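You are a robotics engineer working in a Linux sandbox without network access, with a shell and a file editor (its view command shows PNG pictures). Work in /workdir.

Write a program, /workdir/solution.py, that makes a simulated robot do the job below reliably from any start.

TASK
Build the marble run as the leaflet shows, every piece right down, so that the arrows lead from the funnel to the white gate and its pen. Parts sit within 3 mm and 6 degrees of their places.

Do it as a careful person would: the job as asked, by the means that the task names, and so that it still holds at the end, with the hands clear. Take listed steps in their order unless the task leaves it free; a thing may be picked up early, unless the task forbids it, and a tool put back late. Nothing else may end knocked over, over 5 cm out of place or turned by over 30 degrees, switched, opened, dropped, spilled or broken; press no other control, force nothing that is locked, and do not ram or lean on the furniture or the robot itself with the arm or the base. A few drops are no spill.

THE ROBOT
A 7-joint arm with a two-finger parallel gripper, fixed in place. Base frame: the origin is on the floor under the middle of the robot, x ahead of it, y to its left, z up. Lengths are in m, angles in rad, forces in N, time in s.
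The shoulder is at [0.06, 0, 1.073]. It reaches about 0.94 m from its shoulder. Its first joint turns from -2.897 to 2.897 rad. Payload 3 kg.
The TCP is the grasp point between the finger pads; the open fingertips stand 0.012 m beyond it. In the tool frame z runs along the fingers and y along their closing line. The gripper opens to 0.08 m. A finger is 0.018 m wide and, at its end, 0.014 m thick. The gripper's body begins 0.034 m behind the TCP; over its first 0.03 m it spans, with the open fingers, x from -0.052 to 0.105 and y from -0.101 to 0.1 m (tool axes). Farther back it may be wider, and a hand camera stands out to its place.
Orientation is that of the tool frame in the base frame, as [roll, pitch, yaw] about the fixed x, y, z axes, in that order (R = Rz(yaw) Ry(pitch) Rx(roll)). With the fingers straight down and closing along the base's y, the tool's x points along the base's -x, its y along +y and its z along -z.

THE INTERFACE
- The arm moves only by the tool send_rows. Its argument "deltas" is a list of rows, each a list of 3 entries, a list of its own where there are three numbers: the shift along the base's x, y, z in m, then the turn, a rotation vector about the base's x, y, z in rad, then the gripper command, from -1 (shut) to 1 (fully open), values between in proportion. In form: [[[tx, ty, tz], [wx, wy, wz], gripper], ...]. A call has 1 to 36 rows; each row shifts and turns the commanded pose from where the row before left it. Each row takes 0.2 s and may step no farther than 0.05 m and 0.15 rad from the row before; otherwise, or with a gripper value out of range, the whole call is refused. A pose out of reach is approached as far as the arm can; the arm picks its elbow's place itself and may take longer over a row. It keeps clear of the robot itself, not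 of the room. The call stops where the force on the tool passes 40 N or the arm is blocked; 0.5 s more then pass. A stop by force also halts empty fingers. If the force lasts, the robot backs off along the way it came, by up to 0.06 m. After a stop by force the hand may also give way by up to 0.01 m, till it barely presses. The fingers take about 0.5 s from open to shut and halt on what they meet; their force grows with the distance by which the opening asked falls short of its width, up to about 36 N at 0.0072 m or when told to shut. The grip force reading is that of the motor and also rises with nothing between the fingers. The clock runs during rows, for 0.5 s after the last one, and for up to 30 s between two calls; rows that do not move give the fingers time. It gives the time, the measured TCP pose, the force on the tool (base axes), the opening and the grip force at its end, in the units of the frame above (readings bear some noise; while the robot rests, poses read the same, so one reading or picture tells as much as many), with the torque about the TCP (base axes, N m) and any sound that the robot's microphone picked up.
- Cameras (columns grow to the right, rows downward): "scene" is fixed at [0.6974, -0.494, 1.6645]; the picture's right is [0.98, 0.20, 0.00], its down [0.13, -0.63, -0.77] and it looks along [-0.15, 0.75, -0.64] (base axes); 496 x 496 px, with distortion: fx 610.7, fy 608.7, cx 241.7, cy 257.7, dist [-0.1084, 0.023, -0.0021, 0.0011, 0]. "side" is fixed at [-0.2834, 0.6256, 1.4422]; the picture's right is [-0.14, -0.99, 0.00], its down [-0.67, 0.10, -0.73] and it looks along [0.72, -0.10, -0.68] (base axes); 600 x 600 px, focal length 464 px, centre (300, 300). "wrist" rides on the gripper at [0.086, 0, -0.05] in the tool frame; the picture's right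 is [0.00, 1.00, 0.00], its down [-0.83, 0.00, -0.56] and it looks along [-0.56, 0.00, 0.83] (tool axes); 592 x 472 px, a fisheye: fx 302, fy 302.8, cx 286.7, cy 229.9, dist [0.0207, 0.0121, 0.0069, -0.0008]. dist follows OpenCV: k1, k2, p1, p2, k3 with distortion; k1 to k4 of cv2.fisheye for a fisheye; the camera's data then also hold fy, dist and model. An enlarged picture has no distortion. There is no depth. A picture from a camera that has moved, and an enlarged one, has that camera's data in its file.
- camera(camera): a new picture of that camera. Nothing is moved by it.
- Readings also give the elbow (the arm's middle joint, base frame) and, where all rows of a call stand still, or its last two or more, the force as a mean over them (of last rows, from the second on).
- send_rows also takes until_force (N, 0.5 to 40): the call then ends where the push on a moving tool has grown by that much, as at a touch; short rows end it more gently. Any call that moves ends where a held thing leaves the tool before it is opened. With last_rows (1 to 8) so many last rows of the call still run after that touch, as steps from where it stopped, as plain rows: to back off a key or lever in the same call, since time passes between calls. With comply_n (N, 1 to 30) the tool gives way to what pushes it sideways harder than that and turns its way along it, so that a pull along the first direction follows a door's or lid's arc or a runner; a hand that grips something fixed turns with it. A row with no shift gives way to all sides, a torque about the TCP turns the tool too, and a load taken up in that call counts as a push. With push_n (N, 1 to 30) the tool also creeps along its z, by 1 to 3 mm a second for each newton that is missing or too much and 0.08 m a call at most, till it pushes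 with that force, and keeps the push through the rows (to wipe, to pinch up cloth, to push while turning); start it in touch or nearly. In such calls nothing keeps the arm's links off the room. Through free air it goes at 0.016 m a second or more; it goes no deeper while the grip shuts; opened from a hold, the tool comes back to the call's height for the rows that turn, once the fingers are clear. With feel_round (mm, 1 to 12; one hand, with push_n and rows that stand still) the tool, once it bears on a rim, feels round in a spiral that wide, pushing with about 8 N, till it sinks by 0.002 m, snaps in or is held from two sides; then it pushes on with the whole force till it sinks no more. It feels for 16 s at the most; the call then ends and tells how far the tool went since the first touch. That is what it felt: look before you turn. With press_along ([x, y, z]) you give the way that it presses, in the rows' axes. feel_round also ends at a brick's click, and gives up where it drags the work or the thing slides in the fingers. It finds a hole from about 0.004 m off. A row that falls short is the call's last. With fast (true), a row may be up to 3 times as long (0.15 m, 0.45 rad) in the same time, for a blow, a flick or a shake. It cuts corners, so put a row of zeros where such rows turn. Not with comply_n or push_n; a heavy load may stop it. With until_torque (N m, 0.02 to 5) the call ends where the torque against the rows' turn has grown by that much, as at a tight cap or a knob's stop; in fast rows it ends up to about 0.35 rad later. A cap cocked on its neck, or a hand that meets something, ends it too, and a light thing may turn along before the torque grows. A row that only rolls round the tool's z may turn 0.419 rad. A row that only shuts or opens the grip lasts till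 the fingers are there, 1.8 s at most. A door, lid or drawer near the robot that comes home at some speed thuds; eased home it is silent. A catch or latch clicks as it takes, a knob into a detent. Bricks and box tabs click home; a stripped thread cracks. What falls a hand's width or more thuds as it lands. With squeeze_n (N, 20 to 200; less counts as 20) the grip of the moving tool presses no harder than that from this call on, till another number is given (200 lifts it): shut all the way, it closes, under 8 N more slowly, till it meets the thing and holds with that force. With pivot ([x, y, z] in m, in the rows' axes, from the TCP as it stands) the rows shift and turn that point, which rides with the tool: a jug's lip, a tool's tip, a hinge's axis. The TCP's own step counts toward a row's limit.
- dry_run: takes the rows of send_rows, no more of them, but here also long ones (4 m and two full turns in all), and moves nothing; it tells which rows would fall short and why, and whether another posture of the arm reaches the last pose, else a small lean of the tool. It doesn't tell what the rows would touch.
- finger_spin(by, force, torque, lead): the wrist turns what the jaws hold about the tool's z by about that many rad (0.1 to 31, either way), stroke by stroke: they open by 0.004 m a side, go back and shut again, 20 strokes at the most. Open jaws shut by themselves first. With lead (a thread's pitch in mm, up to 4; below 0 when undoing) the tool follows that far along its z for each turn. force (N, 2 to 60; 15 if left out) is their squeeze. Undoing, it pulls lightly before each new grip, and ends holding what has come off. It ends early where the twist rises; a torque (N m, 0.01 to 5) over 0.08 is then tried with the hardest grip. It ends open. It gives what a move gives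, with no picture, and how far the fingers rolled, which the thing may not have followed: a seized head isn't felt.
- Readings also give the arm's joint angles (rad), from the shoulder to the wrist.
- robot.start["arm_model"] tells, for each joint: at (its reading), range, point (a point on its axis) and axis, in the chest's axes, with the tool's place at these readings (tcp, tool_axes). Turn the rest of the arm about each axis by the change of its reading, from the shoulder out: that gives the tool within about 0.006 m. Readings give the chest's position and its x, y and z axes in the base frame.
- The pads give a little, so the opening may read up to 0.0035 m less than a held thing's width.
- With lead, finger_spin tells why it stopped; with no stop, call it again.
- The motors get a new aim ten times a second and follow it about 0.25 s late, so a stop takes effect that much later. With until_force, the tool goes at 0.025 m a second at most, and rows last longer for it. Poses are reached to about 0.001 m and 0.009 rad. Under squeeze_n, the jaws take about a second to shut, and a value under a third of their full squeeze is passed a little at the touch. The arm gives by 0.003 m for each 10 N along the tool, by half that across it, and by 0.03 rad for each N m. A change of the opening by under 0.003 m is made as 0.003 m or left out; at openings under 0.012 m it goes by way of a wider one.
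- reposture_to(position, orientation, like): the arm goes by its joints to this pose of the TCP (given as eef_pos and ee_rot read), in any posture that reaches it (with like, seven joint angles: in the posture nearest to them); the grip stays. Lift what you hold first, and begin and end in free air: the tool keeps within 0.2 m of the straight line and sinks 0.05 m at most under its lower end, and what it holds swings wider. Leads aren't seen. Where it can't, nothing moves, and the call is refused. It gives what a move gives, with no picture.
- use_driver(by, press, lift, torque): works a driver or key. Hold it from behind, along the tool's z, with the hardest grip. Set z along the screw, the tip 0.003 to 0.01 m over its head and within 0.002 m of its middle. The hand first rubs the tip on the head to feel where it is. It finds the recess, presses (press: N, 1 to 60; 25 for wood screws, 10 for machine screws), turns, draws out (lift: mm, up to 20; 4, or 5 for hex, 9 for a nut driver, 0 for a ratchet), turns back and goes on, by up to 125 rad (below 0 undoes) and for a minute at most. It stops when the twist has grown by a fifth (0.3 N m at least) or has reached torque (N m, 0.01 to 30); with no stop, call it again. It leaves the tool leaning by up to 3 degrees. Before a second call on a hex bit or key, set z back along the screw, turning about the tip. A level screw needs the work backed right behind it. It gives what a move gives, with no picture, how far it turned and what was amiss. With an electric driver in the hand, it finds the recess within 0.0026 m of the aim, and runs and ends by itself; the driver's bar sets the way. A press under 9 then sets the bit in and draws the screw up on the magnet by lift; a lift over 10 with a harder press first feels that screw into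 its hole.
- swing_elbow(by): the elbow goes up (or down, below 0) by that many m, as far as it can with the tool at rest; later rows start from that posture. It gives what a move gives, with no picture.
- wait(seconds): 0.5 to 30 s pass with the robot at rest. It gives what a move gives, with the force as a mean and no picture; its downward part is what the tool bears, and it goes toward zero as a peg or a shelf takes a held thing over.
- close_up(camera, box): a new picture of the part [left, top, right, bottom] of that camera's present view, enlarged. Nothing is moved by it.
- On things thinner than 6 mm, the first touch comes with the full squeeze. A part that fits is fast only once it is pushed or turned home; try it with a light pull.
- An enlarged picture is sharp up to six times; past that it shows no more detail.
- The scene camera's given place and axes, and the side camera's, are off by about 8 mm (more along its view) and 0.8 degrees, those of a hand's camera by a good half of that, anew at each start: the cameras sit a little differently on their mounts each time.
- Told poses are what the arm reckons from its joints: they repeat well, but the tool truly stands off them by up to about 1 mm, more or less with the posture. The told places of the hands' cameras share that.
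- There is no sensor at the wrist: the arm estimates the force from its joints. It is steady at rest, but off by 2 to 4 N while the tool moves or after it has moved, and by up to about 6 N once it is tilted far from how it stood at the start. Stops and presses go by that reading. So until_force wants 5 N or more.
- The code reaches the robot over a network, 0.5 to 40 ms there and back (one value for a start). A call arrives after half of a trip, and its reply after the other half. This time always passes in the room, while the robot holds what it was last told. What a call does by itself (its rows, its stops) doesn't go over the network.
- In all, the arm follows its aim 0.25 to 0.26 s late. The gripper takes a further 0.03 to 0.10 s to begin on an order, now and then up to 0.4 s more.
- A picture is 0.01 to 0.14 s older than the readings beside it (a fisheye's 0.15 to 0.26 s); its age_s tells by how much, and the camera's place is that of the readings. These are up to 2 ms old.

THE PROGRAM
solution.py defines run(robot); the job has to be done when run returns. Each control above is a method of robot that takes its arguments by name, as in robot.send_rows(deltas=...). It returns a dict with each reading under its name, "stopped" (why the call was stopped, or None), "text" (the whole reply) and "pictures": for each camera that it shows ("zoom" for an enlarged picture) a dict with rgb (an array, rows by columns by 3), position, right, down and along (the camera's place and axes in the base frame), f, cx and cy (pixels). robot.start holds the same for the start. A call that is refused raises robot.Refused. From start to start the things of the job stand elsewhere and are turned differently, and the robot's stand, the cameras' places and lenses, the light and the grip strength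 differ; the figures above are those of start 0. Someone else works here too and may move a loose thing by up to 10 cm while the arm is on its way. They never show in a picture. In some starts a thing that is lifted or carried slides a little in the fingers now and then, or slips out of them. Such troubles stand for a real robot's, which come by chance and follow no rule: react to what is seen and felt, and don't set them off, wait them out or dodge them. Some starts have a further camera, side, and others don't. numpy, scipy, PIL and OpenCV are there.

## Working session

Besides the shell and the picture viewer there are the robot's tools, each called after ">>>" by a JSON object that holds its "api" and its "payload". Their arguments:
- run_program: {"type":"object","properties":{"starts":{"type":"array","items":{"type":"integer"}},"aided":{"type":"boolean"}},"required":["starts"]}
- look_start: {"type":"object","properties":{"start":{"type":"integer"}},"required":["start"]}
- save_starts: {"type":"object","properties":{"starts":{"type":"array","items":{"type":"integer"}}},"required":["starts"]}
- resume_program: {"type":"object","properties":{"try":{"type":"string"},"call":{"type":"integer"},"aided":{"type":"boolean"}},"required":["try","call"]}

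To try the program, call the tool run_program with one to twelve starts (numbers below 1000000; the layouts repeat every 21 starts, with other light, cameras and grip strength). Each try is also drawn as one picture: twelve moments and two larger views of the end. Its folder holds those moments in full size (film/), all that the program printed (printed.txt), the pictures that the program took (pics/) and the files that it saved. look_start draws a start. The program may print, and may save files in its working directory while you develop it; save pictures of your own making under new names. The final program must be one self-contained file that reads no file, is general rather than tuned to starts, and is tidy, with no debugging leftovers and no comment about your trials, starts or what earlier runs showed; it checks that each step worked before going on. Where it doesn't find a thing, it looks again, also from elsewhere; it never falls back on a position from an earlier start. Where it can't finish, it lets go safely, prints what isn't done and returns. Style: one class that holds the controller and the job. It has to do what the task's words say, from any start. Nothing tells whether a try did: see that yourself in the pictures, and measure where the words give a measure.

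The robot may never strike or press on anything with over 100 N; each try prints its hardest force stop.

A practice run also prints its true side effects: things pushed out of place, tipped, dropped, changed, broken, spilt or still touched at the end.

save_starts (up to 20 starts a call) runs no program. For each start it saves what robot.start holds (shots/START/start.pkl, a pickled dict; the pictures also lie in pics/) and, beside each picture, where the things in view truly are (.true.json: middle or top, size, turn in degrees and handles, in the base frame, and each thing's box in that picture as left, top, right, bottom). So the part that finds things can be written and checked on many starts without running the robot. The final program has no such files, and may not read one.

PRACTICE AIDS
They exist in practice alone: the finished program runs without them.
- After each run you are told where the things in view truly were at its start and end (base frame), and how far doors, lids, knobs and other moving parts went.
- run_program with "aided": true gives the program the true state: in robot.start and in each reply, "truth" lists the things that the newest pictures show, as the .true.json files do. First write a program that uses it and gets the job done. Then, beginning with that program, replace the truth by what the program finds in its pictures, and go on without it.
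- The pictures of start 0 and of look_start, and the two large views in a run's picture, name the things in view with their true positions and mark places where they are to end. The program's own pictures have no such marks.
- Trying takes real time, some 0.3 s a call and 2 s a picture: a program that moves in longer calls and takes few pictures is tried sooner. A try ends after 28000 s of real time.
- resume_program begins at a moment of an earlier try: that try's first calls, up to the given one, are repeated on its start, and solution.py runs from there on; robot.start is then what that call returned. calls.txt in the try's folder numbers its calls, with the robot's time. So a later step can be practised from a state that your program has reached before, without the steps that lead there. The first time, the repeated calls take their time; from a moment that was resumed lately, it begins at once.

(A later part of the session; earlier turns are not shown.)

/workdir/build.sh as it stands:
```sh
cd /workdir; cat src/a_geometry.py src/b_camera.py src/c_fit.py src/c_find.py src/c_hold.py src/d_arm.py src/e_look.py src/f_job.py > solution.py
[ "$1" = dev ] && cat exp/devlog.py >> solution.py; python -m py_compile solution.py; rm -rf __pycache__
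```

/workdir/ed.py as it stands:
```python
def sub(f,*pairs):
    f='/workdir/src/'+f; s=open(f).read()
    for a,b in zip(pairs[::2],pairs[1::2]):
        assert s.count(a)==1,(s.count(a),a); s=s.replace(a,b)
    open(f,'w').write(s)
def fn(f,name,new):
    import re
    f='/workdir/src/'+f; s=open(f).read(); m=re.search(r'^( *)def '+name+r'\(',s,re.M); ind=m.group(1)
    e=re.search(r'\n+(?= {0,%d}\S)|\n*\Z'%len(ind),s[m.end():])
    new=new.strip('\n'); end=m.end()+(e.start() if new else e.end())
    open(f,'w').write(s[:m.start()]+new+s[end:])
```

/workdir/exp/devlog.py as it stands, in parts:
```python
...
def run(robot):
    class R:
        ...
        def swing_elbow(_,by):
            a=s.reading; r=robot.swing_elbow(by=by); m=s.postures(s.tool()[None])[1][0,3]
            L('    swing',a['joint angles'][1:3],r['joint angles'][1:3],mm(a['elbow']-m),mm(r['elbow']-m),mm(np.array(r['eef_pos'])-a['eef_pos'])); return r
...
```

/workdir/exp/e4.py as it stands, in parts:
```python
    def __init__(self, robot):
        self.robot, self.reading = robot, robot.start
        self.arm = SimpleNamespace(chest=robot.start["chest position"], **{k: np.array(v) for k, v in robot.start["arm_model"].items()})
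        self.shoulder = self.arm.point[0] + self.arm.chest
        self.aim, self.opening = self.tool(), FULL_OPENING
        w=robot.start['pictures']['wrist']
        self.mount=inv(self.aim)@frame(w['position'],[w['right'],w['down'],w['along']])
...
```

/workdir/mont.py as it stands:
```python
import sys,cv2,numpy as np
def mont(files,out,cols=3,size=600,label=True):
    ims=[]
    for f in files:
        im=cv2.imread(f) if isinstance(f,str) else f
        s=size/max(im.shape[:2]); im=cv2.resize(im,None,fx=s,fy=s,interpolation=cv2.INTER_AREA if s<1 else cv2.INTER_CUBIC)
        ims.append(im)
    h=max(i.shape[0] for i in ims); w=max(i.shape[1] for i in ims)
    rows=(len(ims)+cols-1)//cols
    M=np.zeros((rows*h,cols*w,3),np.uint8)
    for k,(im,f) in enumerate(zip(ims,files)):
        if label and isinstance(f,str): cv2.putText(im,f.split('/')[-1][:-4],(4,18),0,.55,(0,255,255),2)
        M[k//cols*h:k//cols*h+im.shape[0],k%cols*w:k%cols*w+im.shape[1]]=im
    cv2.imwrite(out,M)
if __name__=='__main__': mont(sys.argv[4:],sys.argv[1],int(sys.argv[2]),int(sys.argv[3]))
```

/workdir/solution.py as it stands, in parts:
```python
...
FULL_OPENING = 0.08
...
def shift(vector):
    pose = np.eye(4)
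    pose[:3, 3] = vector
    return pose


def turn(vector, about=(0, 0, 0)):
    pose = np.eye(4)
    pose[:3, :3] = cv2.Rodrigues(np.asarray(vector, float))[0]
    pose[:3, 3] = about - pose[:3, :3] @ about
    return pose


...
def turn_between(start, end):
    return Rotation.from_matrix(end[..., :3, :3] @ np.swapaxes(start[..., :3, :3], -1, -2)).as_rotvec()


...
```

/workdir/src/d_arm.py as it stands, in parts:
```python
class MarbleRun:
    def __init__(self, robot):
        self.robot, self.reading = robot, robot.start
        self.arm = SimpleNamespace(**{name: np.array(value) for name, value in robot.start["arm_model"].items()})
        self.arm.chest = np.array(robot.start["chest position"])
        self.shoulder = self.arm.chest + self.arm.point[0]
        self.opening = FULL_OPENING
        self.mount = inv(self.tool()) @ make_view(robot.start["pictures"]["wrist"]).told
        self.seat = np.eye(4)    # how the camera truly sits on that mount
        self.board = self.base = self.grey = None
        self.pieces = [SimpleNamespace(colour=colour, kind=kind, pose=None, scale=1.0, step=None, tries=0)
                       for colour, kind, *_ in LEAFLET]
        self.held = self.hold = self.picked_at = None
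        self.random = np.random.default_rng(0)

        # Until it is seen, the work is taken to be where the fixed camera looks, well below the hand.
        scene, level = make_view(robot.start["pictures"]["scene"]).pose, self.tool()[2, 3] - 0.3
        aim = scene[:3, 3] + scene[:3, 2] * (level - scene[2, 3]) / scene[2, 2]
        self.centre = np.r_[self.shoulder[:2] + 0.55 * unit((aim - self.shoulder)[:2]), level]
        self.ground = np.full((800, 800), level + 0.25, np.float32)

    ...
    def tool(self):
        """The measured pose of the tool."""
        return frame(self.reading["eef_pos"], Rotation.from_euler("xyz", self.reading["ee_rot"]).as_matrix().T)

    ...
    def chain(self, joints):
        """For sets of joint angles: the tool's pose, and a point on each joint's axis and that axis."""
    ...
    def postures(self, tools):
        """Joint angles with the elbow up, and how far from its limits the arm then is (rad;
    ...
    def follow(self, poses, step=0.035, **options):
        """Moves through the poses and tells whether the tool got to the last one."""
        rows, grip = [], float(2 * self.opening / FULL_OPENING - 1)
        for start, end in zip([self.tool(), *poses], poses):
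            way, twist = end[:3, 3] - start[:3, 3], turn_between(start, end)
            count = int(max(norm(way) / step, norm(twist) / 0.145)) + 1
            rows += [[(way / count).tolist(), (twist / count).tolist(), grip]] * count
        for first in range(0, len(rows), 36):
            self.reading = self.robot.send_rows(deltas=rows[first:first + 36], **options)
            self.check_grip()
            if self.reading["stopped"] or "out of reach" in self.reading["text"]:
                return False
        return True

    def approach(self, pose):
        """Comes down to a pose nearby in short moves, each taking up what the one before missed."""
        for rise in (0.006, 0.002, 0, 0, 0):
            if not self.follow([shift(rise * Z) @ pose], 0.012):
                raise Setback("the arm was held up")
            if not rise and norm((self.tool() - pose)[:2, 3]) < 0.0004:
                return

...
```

```bash
cd /workdir && cat src/e_look.py
```

```text
    # Looking

    def picture(self, point=None, half=0.09):
        """A view from the hand; given a point, an enlarged one of that much (m) to each side of it."""
        self.reading = self.robot.wait(seconds=0.5)    # pictures are older than the readings beside them
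        if point is None:
            view = make_view(self.robot.camera(camera="wrist")["pictures"]["wrist"])
        else:
            lens = changed(make_view(self.robot.start["pictures"]["wrist"]), pose=self.tool() @ self.mount @ self.seat)
            radius = int(min(lens.focal[0] * np.arctan2(half, norm(point - lens.pose[:3, 3])), 170))
            spot = np.clip(project(lens, point).astype(int), radius, np.array(lens.rgb.shape[1::-1]) - radius - 1)
            box = np.r_[spot - radius, spot + radius].tolist()
            view = make_view(self.robot.close_up(camera="wrist", box=box)["pictures"]["zoom"])
        view.pose = view.told @ self.seat
        view.free = open_sight(view, self.mount @ self.seat, self.reading["gripper_width"])
        return mark_edges(view)

    def aim_camera(self, point, yaw, tilt, distance):
        """Points the camera at a point, as nearly as it can with the hand turned and tilted so."""
        across, tools, flaws = np.cross(unit((point - self.shoulder) * (1, 1, 0)), Z), [], []
        for more, lean, far in product(wrapped(circle(24)), (-0.4, -0.2, 0, 0.2, 0.4, 0.6), (1, 1.25, 1.55)):
            tool = turn(lean * across) @ turn((yaw + more) * Z) @ FINGERS_DOWN @ turn(tilt * Y)
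            tools.append(shift(point - moved(tool @ self.mount, far * distance * Z)) @ tool)
            flaws.append(2 * abs(more) + 3 * abs(lean) + 3 * far)
        hand, wrist = self.relief(None, 0.03) + 0.03, self.relief(None, LINK + 0.06) + LINK + 0.02
        flaws += self.strain(np.array(tools), FULL_OPENING, (hand, hand, wrist))
        if np.isinf(flaws.min()):
            raise Setback("there is no place to look from")
        self.travel(tools[flaws.argmin()])

    def glance(self, point, yaw, tilt, distance):
        self.aim_camera(point, yaw, tilt, distance)
        return self.picture()

    def sweep(self, twist, thorough=False):
        """Views along the board's far side and back along its near side."""
        span, count, distance = (1.35, 6, 0.27) if thorough else (1.1, 4, 0.33)
        yaw, stations = bearing(self.board.pose[:3, 0]) + twist, np.linspace(-span, span, count) * self.board.half[1]
        far = [(0.11 * X + y * Y, yaw + 2.7 + 1.5 * y, 0.5) for y in stations]
        near = [(-0.05 * X - y * Y, yaw, 0.25) for y in stations]
        return [self.glance(moved(self.board.pose, point), yaw, tilt, distance) for point, yaw, tilt in far + near]

    def reseat(self, seat, views):
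        self.seat = seat
        for view in views:
            view.pose = view.told @ seat

    def map_room(self, spots):
        cells = np.dstack([*(np.indices(self.ground.shape) + 0.5 - len(self.ground) / 2) * CELL, 0 * self.ground])
        on_board = (abs(moved(inv(self.board.pose), cells + self.centre)[..., :2]) < self.board.half).all(2)
        self.ground = np.float32(self.board.pose[2, 3] - BOARD * ~on_board)
        clutter = find_clutter(spots, self.board)
        np.maximum.at(self.ground, self.cells(clutter), clutter[:, 2])

    def survey(self, twist):
        """Calibrates the camera and finds the board, what stands round it, the base and the pieces."""
        yaw, near = bearing(self.centre - self.shoulder) + twist, self.centre
        views = [self.glance(near, yaw + more, tilt, distance)
                 for more, tilt, distance in ((0, 0, 0.5), (-1.3, 0.55, 0.45), (1.3, 0.55, 0.45), (2.9, 0.55, 0.45))]
        for swept in (False, True):
            views += self.sweep(twist) if swept else []
            seat, spots = calibrate(views)
            self.reseat(seat if swept else self.seat, views)
            self.board = find_board(views, np.r_[near[:2], find_level(views, near)])
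            near = self.board.pose[:3, 3]
            self.map_room(spots)
        base = find_base(views, self.board)
        self.reseat(self.seat @ fit_camera(base, [], views, 0.005), views)
        if sighting([base], views) < SEEN:
            raise Setback("the base wasn't found")
        views += [self.glance(base.pose[:3, 3], yaw + more, tilt, 0.22)
                  for more, tilt in ((-1.4, 0), (0, -0.1), (0.7, 0.55), (1.5, 0), (3.0, 0.1))]
        for slack in (0.003, 0.0015):
            self.reseat(self.seat @ fit_camera(base, [], views, slack), views)
        self.base, self.grey = base, tone(surface(base), views)
        self.board = find_board(views, np.r_[near[:2], base.pose[2, 3]])
        self.map_room(spots)
        for piece in self.pieces:
            piece.scale = base.scale
        find_pieces(self.pieces, views, self.board, self.grey, [base])

    def built(self):
        return sorted((piece for piece in self.pieces if piece.step is not None), key=lambda piece: piece.step)

    def loose(self):
        return [piece for piece in self.things(self.base) if piece.step is None]

    def track_run(self, views, guesses):
        """Follows the base, which may slide, with all that is built on it, from guesses at its pose."""
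        run, loose, fits = [self.base, *self.built()], self.loose(), []
        for guess in guesses:
            there = [changed(thing, pose=guess @ inv(self.base.pose) @ thing.pose) for thing in run]
            motion = fit_motion(there, views, 0.004, (0.002, 0.002, 0.03), loose)
            there = [changed(thing, pose=motion @ thing.pose) for thing in there]
            fits.append((sighting(there, views, loose), there))
        score, there = max(fits, key=lambda found: found[0])
        if score < 0.25:
            raise Setback("the base isn't where it was")
        for thing, found in zip(run, there):
            thing.pose = found.pose

    def shows(self, piece, views):
        return refit(piece, facing(views, middle(piece), 5), self.things(piece), 0.002).score > SEEN

    def review(self, thorough):
        """Looks over the whole table for what has moved or is missing."""
        views = self.sweep(self.random.uniform(-0.5, 0.5), thorough)
        self.track_run(views, [self.base.pose, find_base(views, self.board).pose])
        for piece in self.built()[::-1] + self.loose():
            if not (self.is_loaded(piece) or self.shows(piece, views) or self.shows(piece, self.study(piece)[1])):
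                piece.pose = piece.step = None
        find_pieces(self.missing(), views, self.board, self.grey, self.things())

    def study(self, piece):
        """Whole and enlarged views of a piece from two sides, showing its arrow or window if they can."""
        point = middle(piece)
        outward = bearing(point - self.shoulder) + 0.6
        yaw = bearing(piece.pose[:3, 1]) if piece.kind in ("gate", "chute") else outward
        if piece.kind == "chute" and np.cos(yaw - outward) < 0:
            yaw += np.pi
        whole, enlarged = [], []
        for more in (-0.6, 0.6):
            self.aim_camera(point, yaw + more, -0.1, 0.24)
            whole.append(self.picture())
            enlarged.append(self.picture(point))
        return whole, enlarged

    def refine(self, piece, found, views):
        """Gives a piece its exact pose. A gate is looked at again until its window has been faced."""
        others = self.things(piece)
        for _ in range(3):
            found = refit(find_window(found, views, others) if piece.kind == "gate" else found, views, others, 0.001)
            surprise, piece.pose = norm(turn_between(piece.pose, found.pose)), found.pose
            if piece.kind != "gate" or surprise < 0.3 or piece.pose[2, 2] < 0.9:
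                return
            views = views[-2:] + self.study(piece)[1]

    def inspect(self, piece, neighbours):
        """Measures a loose piece and makes sure, if asked to, that its neighbours haven't moved."""
        (whole, enlarged), others = self.study(piece), self.things(piece)
        spot = np.r_[middle(piece)[:2], self.board.pose[2, 3] - BOARD]
        same, anew = refit(piece, enlarged, others), recognise(piece, spot, bearing(piece.pose[:3, 0]), enlarged, others)
        found = anew if anew.score > same.score + 0.02 else same
        if found.score < SEEN:
            piece.pose = None
            raise Setback(f"the {piece.colour} {piece.kind} isn't where it was")
        self.refine(piece, found, enlarged)
        for other in others if neighbours else ():
            if norm(middle(other) - middle(piece)) < 0.25 and len(facing(whole, middle(other), 2)) == 2:
                if agreement([other], whole, grid(*[around(0.002, 0.002)] * 3), self.things(other)).max() < 0.25:
                    raise Setback("something has been moved")

    def measure_hold(self, view):
        """Finds how the piece sits in the hand, also after it has slid."""
        piece, tool, others = self.held, self.tool(), self.things(self.held)
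        piece.pose = tool @ inv(self.hold)
        guesses = [changed(piece, pose=tool @ shift(slide) @ turn(tilt * Y) @ inv(self.hold))
                   for slide in around(0.01, 0.005)[:, None] * unit(self.mount[:3, 3]) for tilt in around(0.48, 0.06)]
        slides = around(0.012, 0.001)[:, None] * unit(np.cross(tool[:3, 1], (tool - view.pose)[:3, 3]))
        same = refit(piece, [view], others, 0.0015)
        slid = refit(best_of(guesses, [coarse(view, tool[:3, 3], 0.0008)], slides), [view], others, 0.0015)
        found = refit(slid if slid.score > same.score + 0.03 else same, [view], others, 0.0007)
        if found.score < 0.2:
            raise Setback(f"the {piece.colour} {piece.kind} sits oddly in the hand")
        piece.pose, self.hold = found.pose, inv(found.pose) @ tool
```

```bash
cd /workdir && cat src/f_job.py
```

```text
    # Planning

    def place_of(self, step):
        """The pose that the leaflet gives the piece of a step."""
        _, _, along, storey, yaw = LEAFLET[step]
        place = self.base.scale * np.array([SPACING * along, 0, FIRST_FOOT + STOREY * storey])
        return shift(self.base.pose[:3, 3]) @ turn(bearing(self.base.pose[:3, 0]) * Z) @ shift(place) @ turn(yaw * Z)

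    def is_loaded(self, piece):
        """Whether another piece is built on this one."""
        return piece.step is not None and any(
            other.step > piece.step and set(columns(other.step)) & set(columns(piece.step)) for other in self.built())

    def parking(self, piece, tilt, reliefs):
        """Poses for setting a piece down on free parts of the board (yaws x spots), and which fit."""
        half = self.board.half - 0.03
        spots = moved(self.board.pose, grid(around(half[0], 0.01), around(half[1], 0.01), [0]))
        room = cKDTree(np.concatenate([surface(thing)[:, :2] for thing in self.things(piece)])).query(spots[:, :2])[0]
        room -= 0.3 * np.maximum(abs(norm((spots - self.shoulder)[:, :2], axis=1) - 0.55) - 0.08, 0)
        chosen = []
        for _ in range(6):
            chosen.append(spots[room.argmax()])
            room[norm(spots - chosen[-1], axis=1) < 0.06] = -1
        poses = np.array([[resting(piece, spot, tilt, yaw, spin_of(piece)).pose for spot in chosen] for yaw in circle(16)])
        under = reliefs[1][self.cells(moved(poses, piece.scale * SURFACE[piece.kind][::5]))]
        return poses, (abs(under - self.board.pose[2, 3]) < 0.001).all(2)

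    def first_move(self, piece, pose, stops, goals, easy, reliefs):
        """The hold, its width and the target of the first move that takes a piece from a pose to
        one of the goals, setting it down at these tilts on the way. In an easy insertion the
        fingers point down and have a good hold."""
        there = changed(piece, pose=pose)
        holds, widths, flaws = all_holds(there)
        if stops:
            targets, fitting = self.parking(piece, stops[0], reliefs)
        else:
            targets, fitting = goals[:, None], np.ones((len(goals), 1), bool)
            flaws[easy & ((holds[:, 2, 2] > -0.93) | (flaws >= 2))] = np.inf
        flaws += min(piece.tries, 2) * self.random.uniform(0, 0.4, len(holds))
        costs = np.full((*fitting.shape, len(holds)), np.inf)
        for width in set(widths):
            level = (targets[0, 0] @ holds)[:, 2]
            some = np.flatnonzero((widths == width) & np.isfinite(flaws) & (-level[:, 2] > np.cos(MOST_LEAN)) & (abs(level[:, 1]) < 0.4))
            for place in (pose, targets[0, 0]):
                corners = moved(place @ holds[some], hand_blocks(width + PLAY).reshape(-1, 3))
                some = some[corners[..., 2].min(1) > self.ground.min()]
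            picks = flaws[some] + self.strain(pose @ holds[some], width + PLAY, reliefs)
            best = np.argsort(picks + 2 * np.arccos(-level[some, 2].clip(-1)) ** 2)[:min(np.isfinite(picks).sum(), 600)]
            best = best[fits_hand(piece, holds[some[best]], width, (pose, targets[0, 0]))][:40 if stops else 120]
            puts = self.strain((targets[:, :, None] @ holds[some[best]]).reshape(-1, 4, 4), width + PLAY, reliefs)
            costs[..., some[best]] = picks[best] + puts.reshape(*fitting.shape, len(best))
        costs[~fitting] = np.inf
        for yaw in np.argsort(costs.min((1, 2)))[:4 if stops == [0] else None]:
            spot, hold = np.unravel_index(costs[yaw].argmin(), costs[yaw].shape)
            if np.isfinite(costs[yaw, spot, hold]) and (
                    not stops or goals is None or self.first_move(piece, targets[yaw, spot], stops[1:], goals, easy, reliefs)):
                return SimpleNamespace(hold=holds[hold], width=widths[hold], target=targets[yaw, spot], final=not stops)
        return None

    def plan(self, piece, step):
        """The first move on the simplest way that brings a piece to its place."""
        spins = [0] if piece.kind in ("gate", "chute") else circle(24)
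        goals, reliefs = np.array([self.place_of(step) @ turn(spin * Z) for spin in spins]), self.reliefs(piece)
        lying = min((tilt for tilt in RESTS[piece.kind] if 0 < abs(tilt) < 3), key=lambda tilt: off_rest(piece, tilt))
        for stops, easy in (([], True), ([0], True), ([], False), ([lying, 0], True), ([lying], False), ([0], False)):
            move = self.first_move(piece, piece.pose, stops, goals, easy, reliefs)
            if move:
                return move
        return None

    def make_room(self, piece):
        """A loose piece that is next to this one, and a move that takes it away."""
        loose = [other for other in self.loose() if other is not piece]
        gaps = [cKDTree(surface(piece)).query(surface(other))[0].min() for other in loose]
        for other in (loose[index] for index in np.argsort(gaps) if gaps[index] < 0.1):
            self.inspect(other, False)
            tilt = min(RESTS[other.kind], key=lambda tilt: off_rest(other, tilt))
            move = self.first_move(other, other.pose, [tilt], None, False, self.reliefs(other))
            if move:
                return other, move
        raise Setback(f"there is no way to take the {piece.colour} {piece.kind}")

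    # Handling

    def above(self, tool, height):
        """The pose from which the open fingers come down round a piece."""
        return shift(height * unit(Z - tool[2, 1] * tool[:3, 1])) @ tool

    def pick(self, piece, move):
        self.grip(move.width + PLAY)
        self.travel(self.above(piece.pose @ move.hold, 0.055))
        found = refit(piece, [self.picture(middle(piece))], self.things(piece), 0.001)
        if found.score < 0.2:
            raise Setback(f"the {piece.colour} {piece.kind} isn't where it was")
        self.approach(self.above(piece.pose @ move.hold, 0.038))
        if self.lower(piece.pose @ move.hold) > 0.003:
            raise Setback("the fingers met something on their way down")
        self.grip(0)
        self.held, self.hold, self.picked_at = piece, inv(piece.pose) @ self.tool(), self.tool()
        if abs(self.reading["gripper_width"] + 0.001 - move.width) > 0.004:
            self.release()
            raise Setback(f"the fingers missed the {piece.colour} {piece.kind}")
        self.follow([self.above(self.tool(), 0.02)], 0.01)

    def release(self):
        self.held.pose, self.held = self.tool() @ inv(self.hold), None
        self.grip(self.reading["gripper_width"] + PLAY)
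        self.follow([self.above(self.tool(), 0.045)], 0.015)

    def tool_for(self, target):
        """The tool's pose that puts the held piece at a target, if there is just room for it."""
        tool, hand, wrist = target @ self.hold, self.relief(self.held, CELL), self.relief(self.held, LINK + 0.02) + LINK
        if np.isinf(self.strain(shift(0.003 * Z) @ tool[None], self.reading["gripper_width"], (hand, hand, wrist), 0)[0]):
            raise Setback(f"the {self.held.colour} {self.held.kind} has slid too far in the hand")
        return tool

    def set_down(self, target):
        self.travel(shift(0.035 * Z) @ target @ self.hold)
        self.measure_hold(self.picture(self.tool()[:3, 3], 0.06))
        tool = self.tool_for(target)
        self.approach(shift(0.02 * Z) @ tool)
        self.lower(tool, 0.005)
        self.release()

    def socket_pose(self, step, spin, view, slack):
        """Where a step's piece goes: into the sockets, measured anew where the view shows them,
        and as near to its ideal place as their play allows."""
        ideal, sockets = self.place_of(step), []
        for column in columns(step):
            below = [self.base, *(piece for piece in self.built() if column in columns(piece.step))][-1]
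            planned = below.pose if below is self.base else self.place_of(below.step)
            found = refit(below, [view], self.things(below), slack)
            if found.score < 0.2 and draw(view, outline([below], view.pose[:3, 3], self.things(below)))[2].sum() > 400:
                raise Setback("the run isn't where it was")
            socket = moved(sized(self.base), SPACING * column * X) * (1, 1, 0) + ideal[2, 3] * Z
            sockets.append(moved((found if found.score > SEEN else below).pose @ inv(planned), socket))
        centre = np.mean(sockets, 0)
        yaw = wrapped(bearing(sockets[-1] - sockets[0]) - bearing(self.base.pose[:3, 0])) if sockets[1:] else 0
        off = (ideal[:3, 3] - centre) * (1, 1, 0)
        return shift(centre + unit(off) * min(norm(off), 0.0005) - ideal[:3, 3]) @ ideal @ turn((yaw + spin) * Z)

    def insert(self, step, target):
        """Feels the held piece down into its sockets, and lets go once it bears at the right height."""
        spin = bearing((inv(self.place_of(step)) @ target)[:3, 0])
        for side, slack in ((0.04, 0.001), (-0.04, 0.002), (0.025, 0.003)):
            stations = np.array([shift(0.03 * Z) @ target @ self.hold @ shift(y * Y) for y in (side, -side, 0)])
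            strain = self.strain(stations, self.reading["gripper_width"], self.reliefs(self.held))
            self.travel(stations[np.argmin(strain + (0, 1, 3))] if np.isfinite(strain).any() else stations[-1])
            view = self.picture((self.tool()[:3, 3] + target[:3, 3]) / 2, 0.08)
            self.measure_hold(view)
            target = self.socket_pose(step, spin, view, slack)
            self.follow([shift(0.03 * Z) @ self.tool_for(target), shift(0.024 * Z) @ target @ self.hold], 0.015)
            self.measure_hold(self.picture(self.tool()[:3, 3], 0.06))
            self.approach(shift((SPIGOT + 0.003) * Z) @ self.tool_for(target))
            if abs(self.lower(target @ self.hold, 0.005)) < 0.0035:
                self.release()
                return
            self.follow([shift(0.03 * Z) @ target @ self.hold], 0.01)
        raise Setback(f"the {self.held.colour} {self.held.kind} didn't go in")

    def is_seated(self, piece, step):
        """Whether a piece is right down at its place and turned as the leaflet shows."""
        off = inv(self.place_of(step)) @ piece.pose
        way, angles = moved(off, MIDDLE) - MIDDLE, turn_between(np.eye(4), off)
        angle = norm(angles) if piece.kind in ("gate", "chute") else norm(off[:3, 2] - Z)
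        return norm(way) < 0.0027 and angle < 0.08

    def confirm(self, piece, step):
        """Counts a step as done if its piece is seen to be seated."""
        whole, enlarged = self.study(piece)
        self.track_run(whole + enlarged, [self.base.pose])
        found = refit(piece, enlarged, self.things(piece))
        if found.score < SEEN:
            raise Setback(f"the {piece.colour} {piece.kind} isn't where it was put")
        self.refine(piece, found, enlarged)
        if self.is_seated(piece, step):
            piece.step = step

    # The job

    def advance(self, step, just_reviewed):
        """Brings a piece for this step to its place, or one move nearer to it."""
        (colour, kind), place = LEAFLET[step][:2], self.place_of(step)[:3, 3]
        choice = [piece for piece in self.loose() if piece.colour == colour]
        if not choice:
            raise Setback(f"no {colour} {kind} was found")
        piece = min(choice, key=lambda piece: (norm(middle(piece) - place) > 0.04, piece.tries // 4,
                                               norm(middle(piece) - place) - piece.pose[2, 2]))
        piece.tries += 1
        self.inspect(piece, not just_reviewed)
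        if self.is_seated(piece, step):
            piece.step = step
            return
        move = self.plan(piece, step)
        if not move:
            piece, move = self.make_room(piece)
        self.pick(piece, move)
        if move.final:
            self.insert(step, move.target)
            self.confirm(piece, step)
        else:
            self.set_down(move.target)

    def free_hand(self):
        """Draws the hand up, and lowers what it holds onto a free part of the board."""
        self.follow([self.above(self.tool(), 0.03)], 0.015)
        if self.held:
            reliefs = self.reliefs(self.held)
            parkings = [self.parking(self.held, tilt, reliefs) for tilt in RESTS[self.held.kind]]
            tools = np.concatenate([poses[fitting] for poses, fitting in parkings]) @ self.hold
            strain = self.strain(tools, self.reading["gripper_width"] + PLAY, reliefs)
            tool = tools[strain.argmin()] if np.isfinite(strain).any() else self.picked_at
            self.travel(shift(0.035 * Z) @ tool)
            self.lower(tool, 0.005)
            self.release()

    def steps_left(self):
        return sorted(set(range(len(LEAFLET))) - {piece.step for piece in self.pieces})

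    def check_run(self):
        """Looks once more at the topmost pieces, which are in place only if all below them are."""
        for piece in self.built()[:-1]:
            if not self.is_loaded(piece):
                step, piece.step = piece.step, None
                self.confirm(piece, step)

    def build(self):
        setbacks = 0    # in a row
        for _ in range(70):
            try:
                if setbacks:
                    self.free_hand()
                if not self.base:
                    self.survey(0.3 * setbacks)
                    if self.missing():
                        self.review(thorough=True)
                elif setbacks:
                    self.review(thorough=setbacks > 1 and bool(self.missing()))
                if self.steps_left():
                    self.advance(self.steps_left()[0], just_reviewed=setbacks > 0)
                if not self.steps_left():
                    self.check_run()
                setbacks = 0
            except (Setback, self.robot.Refused) as setback:
                print(f"Setback: {setback}.")
                setbacks += 1
            if setbacks > 6 or not self.steps_left():
                break
        self.finish()

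    def finish(self):
        """Leaves the hand empty and clear, and tells what isn't done."""
        try:
            self.free_hand()
        except (Setback, self.robot.Refused):
            self.held = None
            self.lower(shift((self.ground.min() - self.tool()[2, 3]) * Z) @ self.tool())
            self.grip(FULL_OPENING)
            self.follow([self.above(self.tool(), 0.1)])
        left = ", ".join(" ".join(LEAFLET[step][:2]) for step in self.steps_left())
        print(f"Not built in: {left}." if left else "The marble run is built.")


def run(robot):
    MarbleRun(robot).build()
```

```bash
cd /workdir && python - <<'E'
from ed import *
sub('exp/devlog.py',"m=s.postures(s.tool()[None])[1][0,3]","m=s.chain(s.postures(s.tool()[None])[0])[1][0,3]")
E
cat lg.py; grep -n "app\|lower\|PLAN" runs/017_start15/log.txt | head -70; ls runs | tail -5
```

```text
# compact view of run logs: python lg.py 010 [start]
import sys,glob,re
def nums(t): return [float(x) for x in re.findall(r'-?\d+\.\d+',t)]
brief='-b' in sys.argv; A=[a for a in sys.argv[1:] if a!='-b']
for f in sorted(glob.glob(f'/workdir/runs/{A[0]}_start{A[1] if len(A)>1 else "*"}/log.txt'),key=lambda f:int(f.split('start')[1].split('/')[0])):
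    print('==',f.split('/')[3]); cur=''; odd=False; lo={}; worst=[0,0]
    def flush():
        global cur,odd
        if cur and (odd or not brief): print(cur)
        cur=''; odd=False
    for l in open(f):
        t=l.split(None,1)[1].strip() if l[0]=='[' else l.rstrip(); w=t.split()
        if not w: continue
        if w[0]=='refit':
            n=nums(t); k=w[1][:4]; lo[k]=min(lo.get(k,1),n[0]) if k!='meas' else 1
            if k=='meas': c=lo['_']=lo.get('_',0)+1; 
            if k=='meas' and c%3==0: lo['hold']=min(lo.get('hold',1),n[0])
            if k=='meas' and c%3==2: continue
            if (k!='show' and max(map(abs,n[1:4]))>2.5) or (n[0]<.4 and k!='sock'): cur+=f' <{k} {w[2]} {n[0]} {max(map(abs,n[1:4]))} {t[t.rindex("["):]}>'; odd=True
        elif w[0]=='PLAN':
            flush(); cur=t if w[1]=='none' else f"{w[1]} {w[2]} t{w[8]} {'fin' if 'final' in t else 'park'} {t[t.index('leans')+6:t.index('clock')]}"; odd='final' not in t or int(w[8])>20
        elif w[0]=='lower': n=nums(t); cur+=f' L{n[0]}'; odd|=abs(n[0])>2.5
        elif w[0]=='swing': lo['swings']=lo.get('swings',0)+1
        elif w[0]=='app': pass
        elif w[0]=='grip': cur+=f' w{float(w[1])*1e3:.1f}'
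        elif w[0]=='track':
            n=nums(t); lo['track']=min(lo.get('track',1),n[-1])
            if max(map(abs,n[:3]))>2.5 or w[1]!='True': cur+=' <'+t+'>'; odd=True
        elif w[0]=='seated':
            n=nums(t); d=sum(x*x for x in n[:3])**.5; cur+=f' seat{n[:3]}'+(f' yaw{n[5]}' if w[2] in('white','red','green','orange','purple') else '')+('' if w[3]=='True' else ' NOT'); odd|=w[3]!='True'; worst[0]=max(worst[0],round(d,1))
            if w[2]=='white': worst[1]=n[5]
        elif w[0]=='SURVEY': flush(); (brief and t.endswith('[]')) or print('SURVEY',t[t.index('scale'):])
        else: flush(); print(l.strip()[:200].replace("'",''))
    flush(); print('   min',*[f'{k} {v}' for k,v in lo.items() if k not in('_','meas')],'worst',worst)
4:[132] PLAN 0 blue tube (180.8 538.5 778.2) tilt 0 final hold (0.1 0.2 37.9) leans (4.6 5.0) clock 140.9
6:[138]     app (0.0 -0.2 0.1) (2.1 -6.2 -3.5)
7:[138]     app (0.0 -0.1 -0.3) (3.2 4.1 5.7)
8:[139]     app (0.3 -0.1 0.3) (-2.3 -3.8 -0.5)
9:[140]   lower (0.6) xy (-0.0 0.3)
18:[155]     app (0.8 0.1 -0.4) (0.4 -2.1 -2.5)
19:[156]     app (-0.5 0.2 0.3) (1.1 -2.8 6.5)
20:[157]     app (0.4 0.1 0.1) (0.4 -2.1 -2.5)
21:[160]   lower (0.3) xy (-0.2 -0.3)
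28:[184] PLAN 1 blue tube (153.9 388.3 778.5) tilt 0 final hold (0.1 0.8 37.8) leans (14.9 15.0) clock 197.3
30:[190]     app (-0.9 -0.4 0.1) (-5.3 1.9 0.5)
31:[190]     app (0.9 0.1 0.7) (4.9 -0.1 -6.7)
32:[191]     app (-0.3 -0.1 -0.5) (2.9 0.7 1.0)
33:[192]   lower (-0.7) xy (-0.4 0.0)
42:[208]     app (-0.3 -0.8 -0.2) (-0.3 0.8 0.6)
43:[209]     app (-0.3 0.8 -0.3) (-0.3 0.8 1.6)
44:[209]     app (0.4 0.5 0.7) (-1.1 -5.9 0.5)
45:[210]     app (0.5 -0.8 -0.5) (-0.3 0.8 1.6)
46:[211]     app (-0.2 0.5 0.6) (-0.3 0.8 1.6)
47:[215]   lower (0.1) xy (-0.2 -0.1)
54:[239] PLAN 2 white gate (508.6 120.0 778.3) tilt 0 final hold (0.5 0.0 37.9) leans (10.0 10.0) clock 250.7
56:[245]     app (-1.0 -0.3 -0.5) (-3.2 -0.6 -2.7)
57:[246]     app (0.5 0.6 -0.0) (-2.4 -1.1 -0.7)
58:[246]     app (-0.6 -0.5 0.2) (8.0 6.5 -1.7)
59:[247]     app (0.3 -0.4 0.2) (-2.4 -1.1 -0.7)
60:[247]     app (0.5 1.0 -0.0) (-2.4 -1.1 -0.7)
61:[249]   lower (-0.3) xy (-0.8 -0.8)
013_start4
014_start4
015_start15
016_start15
017_start15Traceback (most recent call last):
  File "<stdin>", line 2, in <module>
  File "/workdir/ed.py", line 2, in sub
    f='/workdir/src/'+f; s=open(f).read()
                           ~~~~^^^
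FileNotFoundError: [Errno 2] No such file or directory: '/workdir/src/exp/devlog.py'
```

```bash
cd /workdir && python - <<'E'
from ed import *
sub('../exp/devlog.py',"m=s.postures(s.tool()[None])[1][0,3]","m=s.chain(s.postures(s.tool()[None])[0])[1][0,3]")
sub('d_arm.py','''        """Moves through the poses and tells whether the tool got to the last one."""
        rows, grip = [], float(2 * self.opening / FULL_OPENING - 1)
        for start, end in zip([self.tool(), *poses], poses):
''','''        """Moves through the poses and tells whether the tool got to the last one. A small miss of
        the move before is partly chance, so only half of it is made up for."""
        rows, grip, here = [], float(2 * self.opening / FULL_OPENING - 1), self.tool()
        way, twist, self.aim = (self.aim - here)[:3, 3], turn_between(here, self.aim), poses[-1]
        if norm(way) < 0.0015 and norm(twist) < 0.015:
            here = shift(way / 2) @ turn(twist / 2, here[:3, 3]) @ here
        for start, end in zip([here, *poses], poses):
''',
'''        self.opening = FULL_OPENING
        self.mount''','''        self.aim, self.opening = self.tool(), FULL_OPENING
        self.mount''',
'''"""Comes down to a pose nearby in short moves, each taking up what the one before missed."""''','''"""Comes down to a pose nearby in short moves, which end closer to it than a long one."""''')
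E
sh build.sh dev; python - <<'E'
import ast,sys
src=open('/workdir/solution.py').read()
ast.parse(src); print('ok')
E
python -m pyflakes solution.py 2>/dev/null | head
```

```text
ok
```

>>> {"api": "run_program", "payload": {"starts": [15]}}

```text
start 15: the program ran to its end; ended at 1542 s after 1154 calls; force stops 0; side effects: none; picture: runs/018_start15/film.png
truly, at the start (base frame, m): marble run base middle [0.374, 0.354, 0.763], turned -41.0 degrees; blue marble tube middle [0.04, 0.49, 0.776], turned -73.0 degrees; blue marble tube middle [0.182, 0.538, 0.776], turned 83.0 degrees; white marble gate middle [0.509, 0.119, 0.776], turned 55.0 degrees; blue marble tube middle [0.155, 0.389, 0.776], turned -16.0 degrees; red marble chute middle [0.69, 0.022, 0.763], turned -135.0 degrees; green marble chute middle [0.293, 0.609, 0.776], turned -45.0 degrees; yellow marble tube middle [0.378, 0.18, 0.776], turned 46.0 degrees; orange marble chute middle [0.244, 0.561, 0.776], turned -45.0 degrees; yellow marble tube middle [0.492, 0.054, 0.776], turned -41.0 degrees; purple marble chute middle [0.519, 0.229, 0.776], turned -140.0 degrees; teal marble spire middle [0.195, 0.344, 0.778], turned 92.0 degrees; yellow marble tube middle [0.703, 0.311, 0.763], turned 139.0 degrees; pink marble funnel middle [0.589, 0.144, 0.775], turned -59.0 degrees; blue work board middle [0.4, 0.342, 0.749], turned -45.0 degrees
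truly, at the end (base frame, m): marble run base middle [0.374, 0.354, 0.763], turned -41.0 degrees; blue marble tube middle [0.306, 0.454, 0.826], turned -67.0 degrees; blue marble tube middle [0.306, 0.453, 0.788], turned 79.0 degrees; white marble gate middle [0.481, 0.298, 0.788], turned -41.0 degrees; blue marble tube middle [0.394, 0.376, 0.788], turned -62.0 degrees; red marble chute middle [0.437, 0.337, 0.826], turned -41.0 degrees; green marble chute middle [0.251, 0.574, 0.776], turned -89.0 degrees; yellow marble tube middle [0.48, 0.298, 0.864], turned -4.0 degrees; orange marble chute middle [0.251, 0.573, 0.814], turned 91.0 degrees; yellow marble tube middle [0.48, 0.298, 0.902], turned -14.0 degrees; purple marble chute middle [0.11, 0.544, 0.776], turned 67.0 degrees; teal marble spire middle [0.452, 0.561, 0.76], turned 163.0 degrees; yellow marble tube middle [0.703, 0.311, 0.763], turned 139.0 degrees; pink marble funnel middle [0.589, 0.144, 0.775], turned -59.0 degrees; blue work board middle [0.4, 0.342, 0.749], turned -45.0 degrees
Setback: the run isn't where it was.
Setback: the run isn't where it was.
Setback: no green chute was found.
Setback: no green chute was found.
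Setback: no green chute was found.
Setback: no green chute was found.
Setback: no green chute was found.
Setback: no green chute was found.
Not built in: green chute, orange chute, teal spire, purple chute, yellow tube, pink funnel.
```

```bash
cd /workdir && python lg.py 018
```

```text
== 018_start15
SURVEY scale 1.0579 base (373.6 353.8 763.1) (-41.4) missing []
0 blue t1 fin (4.5 5.0)  L-0.3 w34.5 L0.3 seat[-0.7, 0.8, -0.3]
1 blue t0 fin (9.8 10.0)  L0.4 w34.5 L-0.3 seat[0.1, -0.4, -0.3]
2 white t0 fin (10.1 10.0)  L-0.3 w33.7 L0.1 seat[-0.4, 0.1, -0.3] yaw-2.1
3 blue t0 fin (9.6 10.0)  L-0.2 w34.0 L-0.2 seat[0.1, 0.7, 0.1]
4 red t90 park (45.0 45.0)  L-0.1 w33.0 L0.3
4 red t0 fin (10.1 10.0)  L-0.1 w25.3 L-0.0 seat[0.2, -0.1, -0.0] yaw0.3
5 green t0 fin (5.0 5.0)  L0.2 w25.3 L0.1 seat[0.0, 0.8, 0.2] yaw-0.2
6 yellow t0 fin (15.0 15.0)  L-0.5 w34.3 L-0.8 seat[0.3, -0.4, 0.0]
7 orange t0 fin (5.1 5.0)  L0.3 w24.8 L0.6 seat[0.0, 0.5, 0.1] yaw0.1
8 yellow t1 fin (9.4 10.0)  L-0.1 w34.3 L0.0 seat[-0.3, -0.0, 0.1]
9 teal t0 fin (14.8 15.0)  L0.2 w32.6 L-0.4 seat[-0.3, 1.2, -0.0]
10 purple t0 park (10.1 10.0)  L-0.1 w34.5 L0.0
10 purple t0 fin (10.1 10.0)  L0.5 w25.3 L5.4
[869] SETBACK the run isnt where it was pic 147 advance>insert>socket_pose
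 L0.5 <show teal -0.07 0.4 [153]> <show teal -0.02 1.3 [159, 157]> <show orange 0.1 0.8 [154]> <show orange 0.08 0.6 [161, 163]>
SURVEY scale 1.0579 base (373.9 353.9 763.2) (-41.6) missing []
7 orange t1 park (34.5 35.0)  L1.0 w33.3 L0.4
7 orange t0 fin (4.9 5.0)  L-0.3 w25.3 L5.9
[1086] SETBACK the run isnt where it was pic 177 advance>insert>socket_pose
 L42.2 <show green 0.0 0.0 []> <show green 0.06 2.3 [187, 189]>
SURVEY scale 1.0579 base (373.4 353.9 763.6) (-41.4) missing ['green']
[1168] SETBACK no green chute was found pic 189 run>build>advance
SURVEY scale 1.0579 base (373.6 353.8 763.6) (-41.4) missing ['green']
[1236] SETBACK no green chute was found pic 201 run>build>advance
 <show yellow 0.0 0.0 []>
SURVEY scale 1.0579 base (373.5 353.8 763.5) (-41.5) missing ['green']
[1312] SETBACK no green chute was found pic 217 run>build>advance
 <show yellow 0.0 0.0 []>
SURVEY scale 1.0579 base (373.5 353.9 763.3) (-41.5) missing ['green']
[1386] SETBACK no green chute was found pic 233 run>build>advance
SURVEY scale 1.0579 base (373.2 353.9 763.6) (-41.4) missing ['green']
[1448] SETBACK no green chute was found pic 245 run>build>advance
 <show yellow 0.0 0.0 []>
SURVEY scale 1.0579 base (373.5 353.9 763.3) (-41.5) missing ['green']
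[1520] SETBACK no green chute was found pic 261 run>build>advance
[1525] END 7 clock 1542.0
   min insp 0.73 refi 0.74 pick 0.72 hold 0.65 sock 0.0 track 0.48 conf 0.71 swings 13 show -0.07 worst [1.2, -2.1]
```

View /workdir/runs/018_start15/film.png

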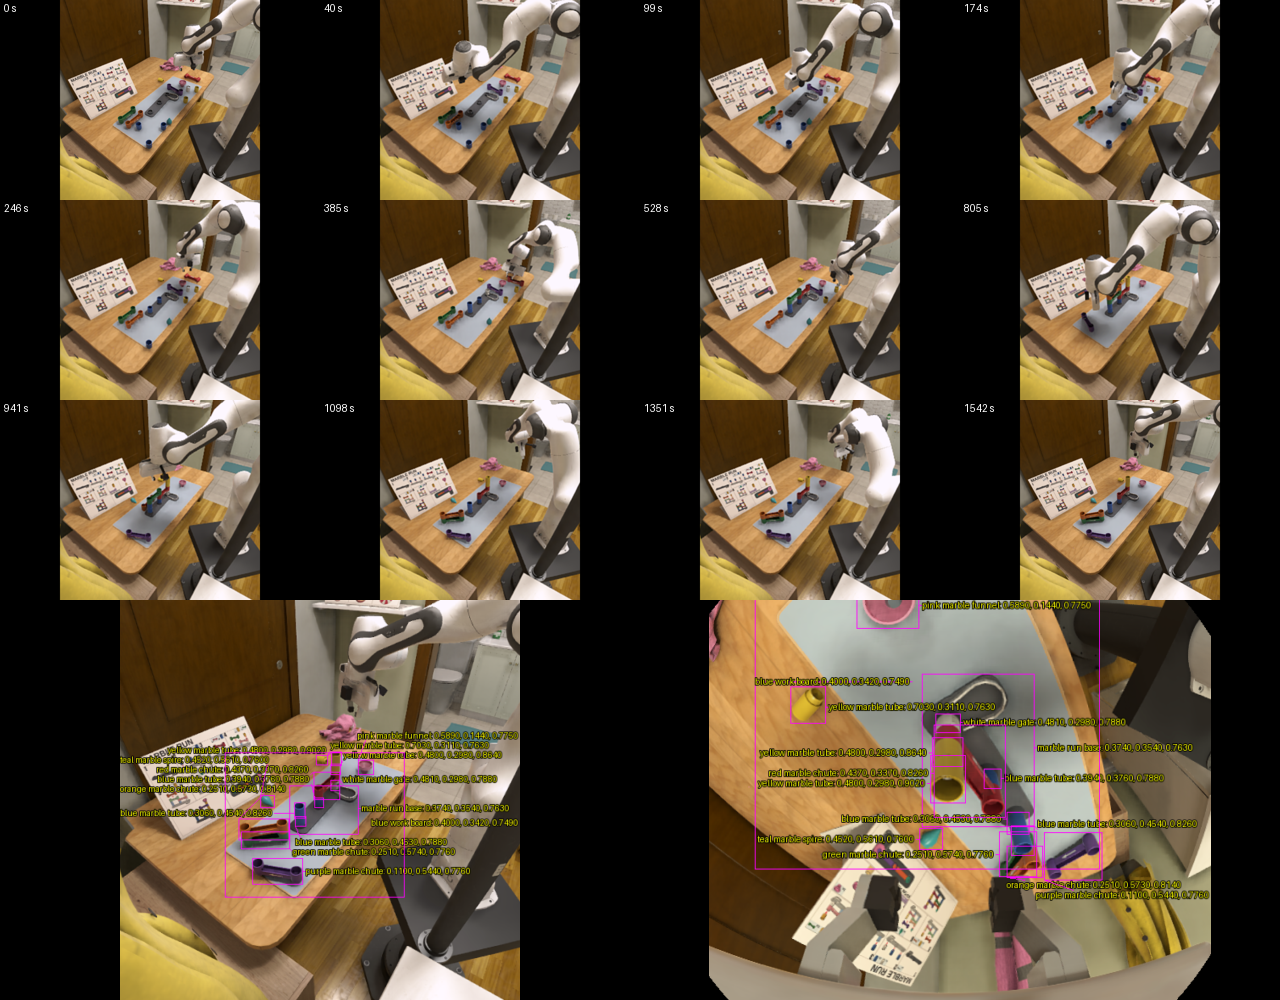

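```bash
cd /workdir && grep -n "" runs/018_start15/log.txt | sed -n '/PLAN 10 purple.*final/,/SURVEY/p' | cut -c1-170 | head -40; echo; grep -n "" runs/018_start15/log.txt | awk '/PLAN 7 orange.*final/{c++} c==2' | head -32 | cut -c1-170; ls runs/018_start15/pics | grep -E "^(14[3-9]|17[3-8])" | head -30
```

```text
297:[803] PLAN 10 purple chute (226.4 607.4 778.1) tilt 0 final hold (0.5 0.0 25.2) leans (10.1 10.0) clock 813.7
298:[809]    refit pick purple 0.75 (-0.1 0.1 -0.1)(-0.2 0.1 -0.1) [144]
299:[809]     app (0.2 0.1 0.4) (0.2 0.6 -2.1)
300:[810]     app (0.2 0.3 -0.1) (0.2 0.6 -0.1)
301:[810]     app (-0.7 0.4 -0.1) (0.2 0.6 -0.1)
302:[811]     app (0.5 0.1 -0.1) (0.2 0.6 -0.1)
303:[811]     app (0.4 0.1 -0.2) (0.2 0.6 -0.1)
304:[813]   lower (0.5) xy (-0.1 0.3)
305:[821]   grip 0.0253 29.6
306:[837]    refit measure_hold purple 0.73 (0.3 0.1 0.7)(0.3 -0.4 -0.0) [145]
307:[838]    refit measure_hold purple 0.73 (0.3 0.1 0.7)(0.3 -0.4 -0.0) [145]
308:[838]    refit measure_hold purple 0.73 (-0.0 0.0 0.0)(0.0 0.0 0.0) [145]
309:[838]    refit socket_pose orange 0.82 (0.1 0.3 0.1)(0.3 -0.1 0.0) [145]
310:[838]    refit socket_pose yellow 0.77 (-0.3 0.2 -0.1)(0.5 0.1 1.0) [145]
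311:[841]    refit measure_hold purple 0.76 (0.1 0.0 0.1)(-0.1 -0.1 -0.0) [146]
312:[841]    refit measure_hold purple 0.76 (0.1 0.0 0.1)(-0.1 -0.1 -0.0) [146]
313:[841]    refit measure_hold purple 0.76 (-0.0 0.0 0.0)(0.0 -0.0 0.0) [146]
314:[842]     app (-0.1 -0.4 0.2) (1.2 -5.3 -1.5)
315:[843]     app (0.1 0.3 0.6) (3.0 2.5 -0.2)
316:[844]     app (0.3 0.4 -0.1) (3.6 4.7 -0.3)
317:[845]     app (0.0 -0.5 -0.0) (2.5 -3.8 -1.5)
318:[845]     app (0.0 -0.5 -0.1) (2.5 -3.8 -1.5)
319:[855]   lower (5.4) xy (0.3 -0.2)
320:[869]    refit measure_hold purple 0.75 (-0.3 -0.3 0.0)(1.4 2.0 -0.1) [147]
321:[869]    refit measure_hold purple 0.75 (0.2 -0.8 -0.7)(-0.9 -0.5 -0.1) [147]
322:[869]    refit measure_hold purple 0.76 (-0.0 0.0 0.0)(0.0 0.0 0.0) [147]
323:[869]    refit socket_pose orange 0.09 (1.2 0.8 -0.2)(-0.4 1.6 -0.8) [147]
324:[869] SETBACK the run isn't where it was pic 147 advance>insert>socket_pose
325:[891]   lower (0.5) xy (0.6 0.8)
326:[930]   track True (0.3 0.4 -0.2)(0.2 -0.4 -0.1) 0.50
327:[930]    refit shows teal -0.07 (-0.1 0.4 0.3)(-0.3 -0.0 -0.0) [153]
328:[943]    refit shows teal -0.02 (0.5 -1.1 1.3)(-0.8 -1.6 -0.1) [159, 157]
329:[943]    refit shows yellow 0.71 (0.5 0.3 0.1)(-0.4 -0.2 0.8) [150, 153]
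330:[943]    refit shows orange 0.10 (-0.3 0.4 0.8)(0.4 0.8 -0.1) [154]
331:[954]    refit shows orange 0.08 (0.3 0.3 0.6)(1.3 -1.6 -0.3) [161, 163]
332:[954]    refit shows green 0.63 (0.0 0.1 -0.1)(0.2 0.2 -0.2) [154, 151, 152]
333:[954]    refit shows yellow 0.41 (0.2 -0.1 -0.1)(0.1 -0.0 0.1) [149, 150, 153]
334:[954]    refit shows purple 0.67 (0.4 -0.6 -0.5)(0.0 0.1 0.1) [152, 153]
335:[954]    refit shows pink 0.64 (-0.0 -0.2 -0.1)(-0.0 -0.0 0.0) [155, 149, 154, 150, 153]
336:[956] SURVEY seat (2.6 -1.1 -1.3) (0.4 5.2 -3.3) scale 1.0579 base (373.9 353.9 763.2) (-41.6) missing []

357:[1032] PLAN 7 orange chute (247.5 573.1 777.9) tilt 0 final hold (0.3 0.0 25.2) leans (4.9 5.0) clock 1011.5
358:[1037]    refit pick orange 0.78 (0.5 -0.2 0.3)(-0.1 -0.0 -0.1) [174]
359:[1038]     app (-0.3 0.3 0.0) (0.5 0.9 2.0)
360:[1038]     app (-0.1 0.2 0.0) (0.5 0.9 2.0)
361:[1038]     app (0.0 0.3 -0.3) (0.5 0.9 2.0)
362:[1040]   lower (-0.3) xy (-0.1 0.2)
363:[1046]   grip 0.0253 30.0
364:[1057]    refit measure_hold orange 0.71 (0.2 -0.4 0.5)(0.0 0.1 -0.3) [175]
365:[1057]    refit measure_hold orange 0.71 (-0.2 0.0 1.3)(0.0 0.1 -0.3) [175]
366:[1057]    refit measure_hold orange 0.71 (-0.0 0.0 0.0)(0.0 0.0 0.0) [175]
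367:[1057]    refit socket_pose green 0.77 (-0.0 -0.2 0.4)(0.1 0.1 -0.0) [175]
368:[1057]    refit socket_pose green 0.77 (-0.0 -0.2 0.4)(0.1 0.1 -0.0) [175]
369:[1061]    refit measure_hold orange 0.71 (0.2 0.3 -0.1)(-0.2 -0.0 -0.1) [176]
370:[1061]    refit measure_hold orange 0.71 (0.2 0.3 -0.1)(-0.2 -0.0 -0.1) [176]
371:[1061]    refit measure_hold orange 0.72 (-0.0 0.0 -0.0)(-0.0 -0.0 -0.0) [176]
372:[1062]     app (-0.4 -0.3 0.1) (4.1 -2.0 2.6)
373:[1063]     app (0.1 0.1 0.6) (4.1 -2.0 2.6)
374:[1064]     app (0.2 0.1 -0.2) (-4.0 1.2 2.9)
375:[1073]   lower (5.9) xy (0.3 0.5)
376:[1086]    refit measure_hold orange 0.72 (-0.1 -0.5 -0.3)(0.3 0.5 0.0) [177]
377:[1086]    refit measure_hold orange 0.43 (-0.9 -0.1 7.5)(1.3 5.6 0.1) [177]
378:[1086]    refit measure_hold orange 0.72 (-0.0 0.0 0.0)(0.0 0.0 -0.0) [177]
379:[1086]    refit socket_pose green 0.08 (1.3 0.6 0.1)(1.3 -0.7 -2.4) [177]
380:[1086] SETBACK the run isn't where it was pic 177 advance>insert>socket_pose
381:[1105]   lower (42.2) xy (0.4 1.3)
382:[1140]     swing [0.391, -0.942] [0.335, -0.796] (-0.9 82.4 -12.7) (-2.0 63.1 -6.5) (-0.3 0.3 0.2)
383:[1145]   track True (-0.7 0.0 0.6)(0.2 -0.1 0.2) 0.48
384:[1145]    refit shows yellow 0.70 (0.7 0.2 -0.3)(-0.3 -0.4 -0.3) [179, 184, 180]
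385:[1145]    refit shows green 0.00 (0.0 0.0 0.0)(0.0 0.0 0.0) []
386:[1157]    refit shows green 0.06 (-1.2 -1.3 2.3)(-0.9 2.2 -0.1) [187, 189]
387:[1158]    refit shows blue 0.75 (0.1 0.3 -0.4)(-0.5 1.0 -1.6) [183, 180, 182, 184, 179]
388:[1158]    refit shows orange 0.67 (0.1 -1.1 -3.8)(-0.2 -0.5 0.3) [180, 182, 179, 184]
144_zoom.json
144_zoom.png
148_wrist.json
148_wrist.png
173_zoom.json
173_zoom.png
```

```bash
cd /workdir && python mont.py /tmp/m.png 3 500 runs/018_start15/v145.jpg runs/018_start15/v146.jpg runs/018_start15/v147.jpg runs/018_start15/v175.jpg runs/018_start15/v176.jpg runs/018_start15/v177.jpg; ls runs/018_start15 | grep -v "^v[0-9]" | head -30; grep -n "until_force" runs/018_start15/calls.txt | tail -12 | cut -c1-400
```

```text
calls.txt
film
film.png
log.txt
pics
printed.txt
solution.py
state017.pkl
state163.pkl
state189.pkl
state201.pkl
state217.pkl
state233.pkl
state245.pkl
state261.pkl
views.pkl
```

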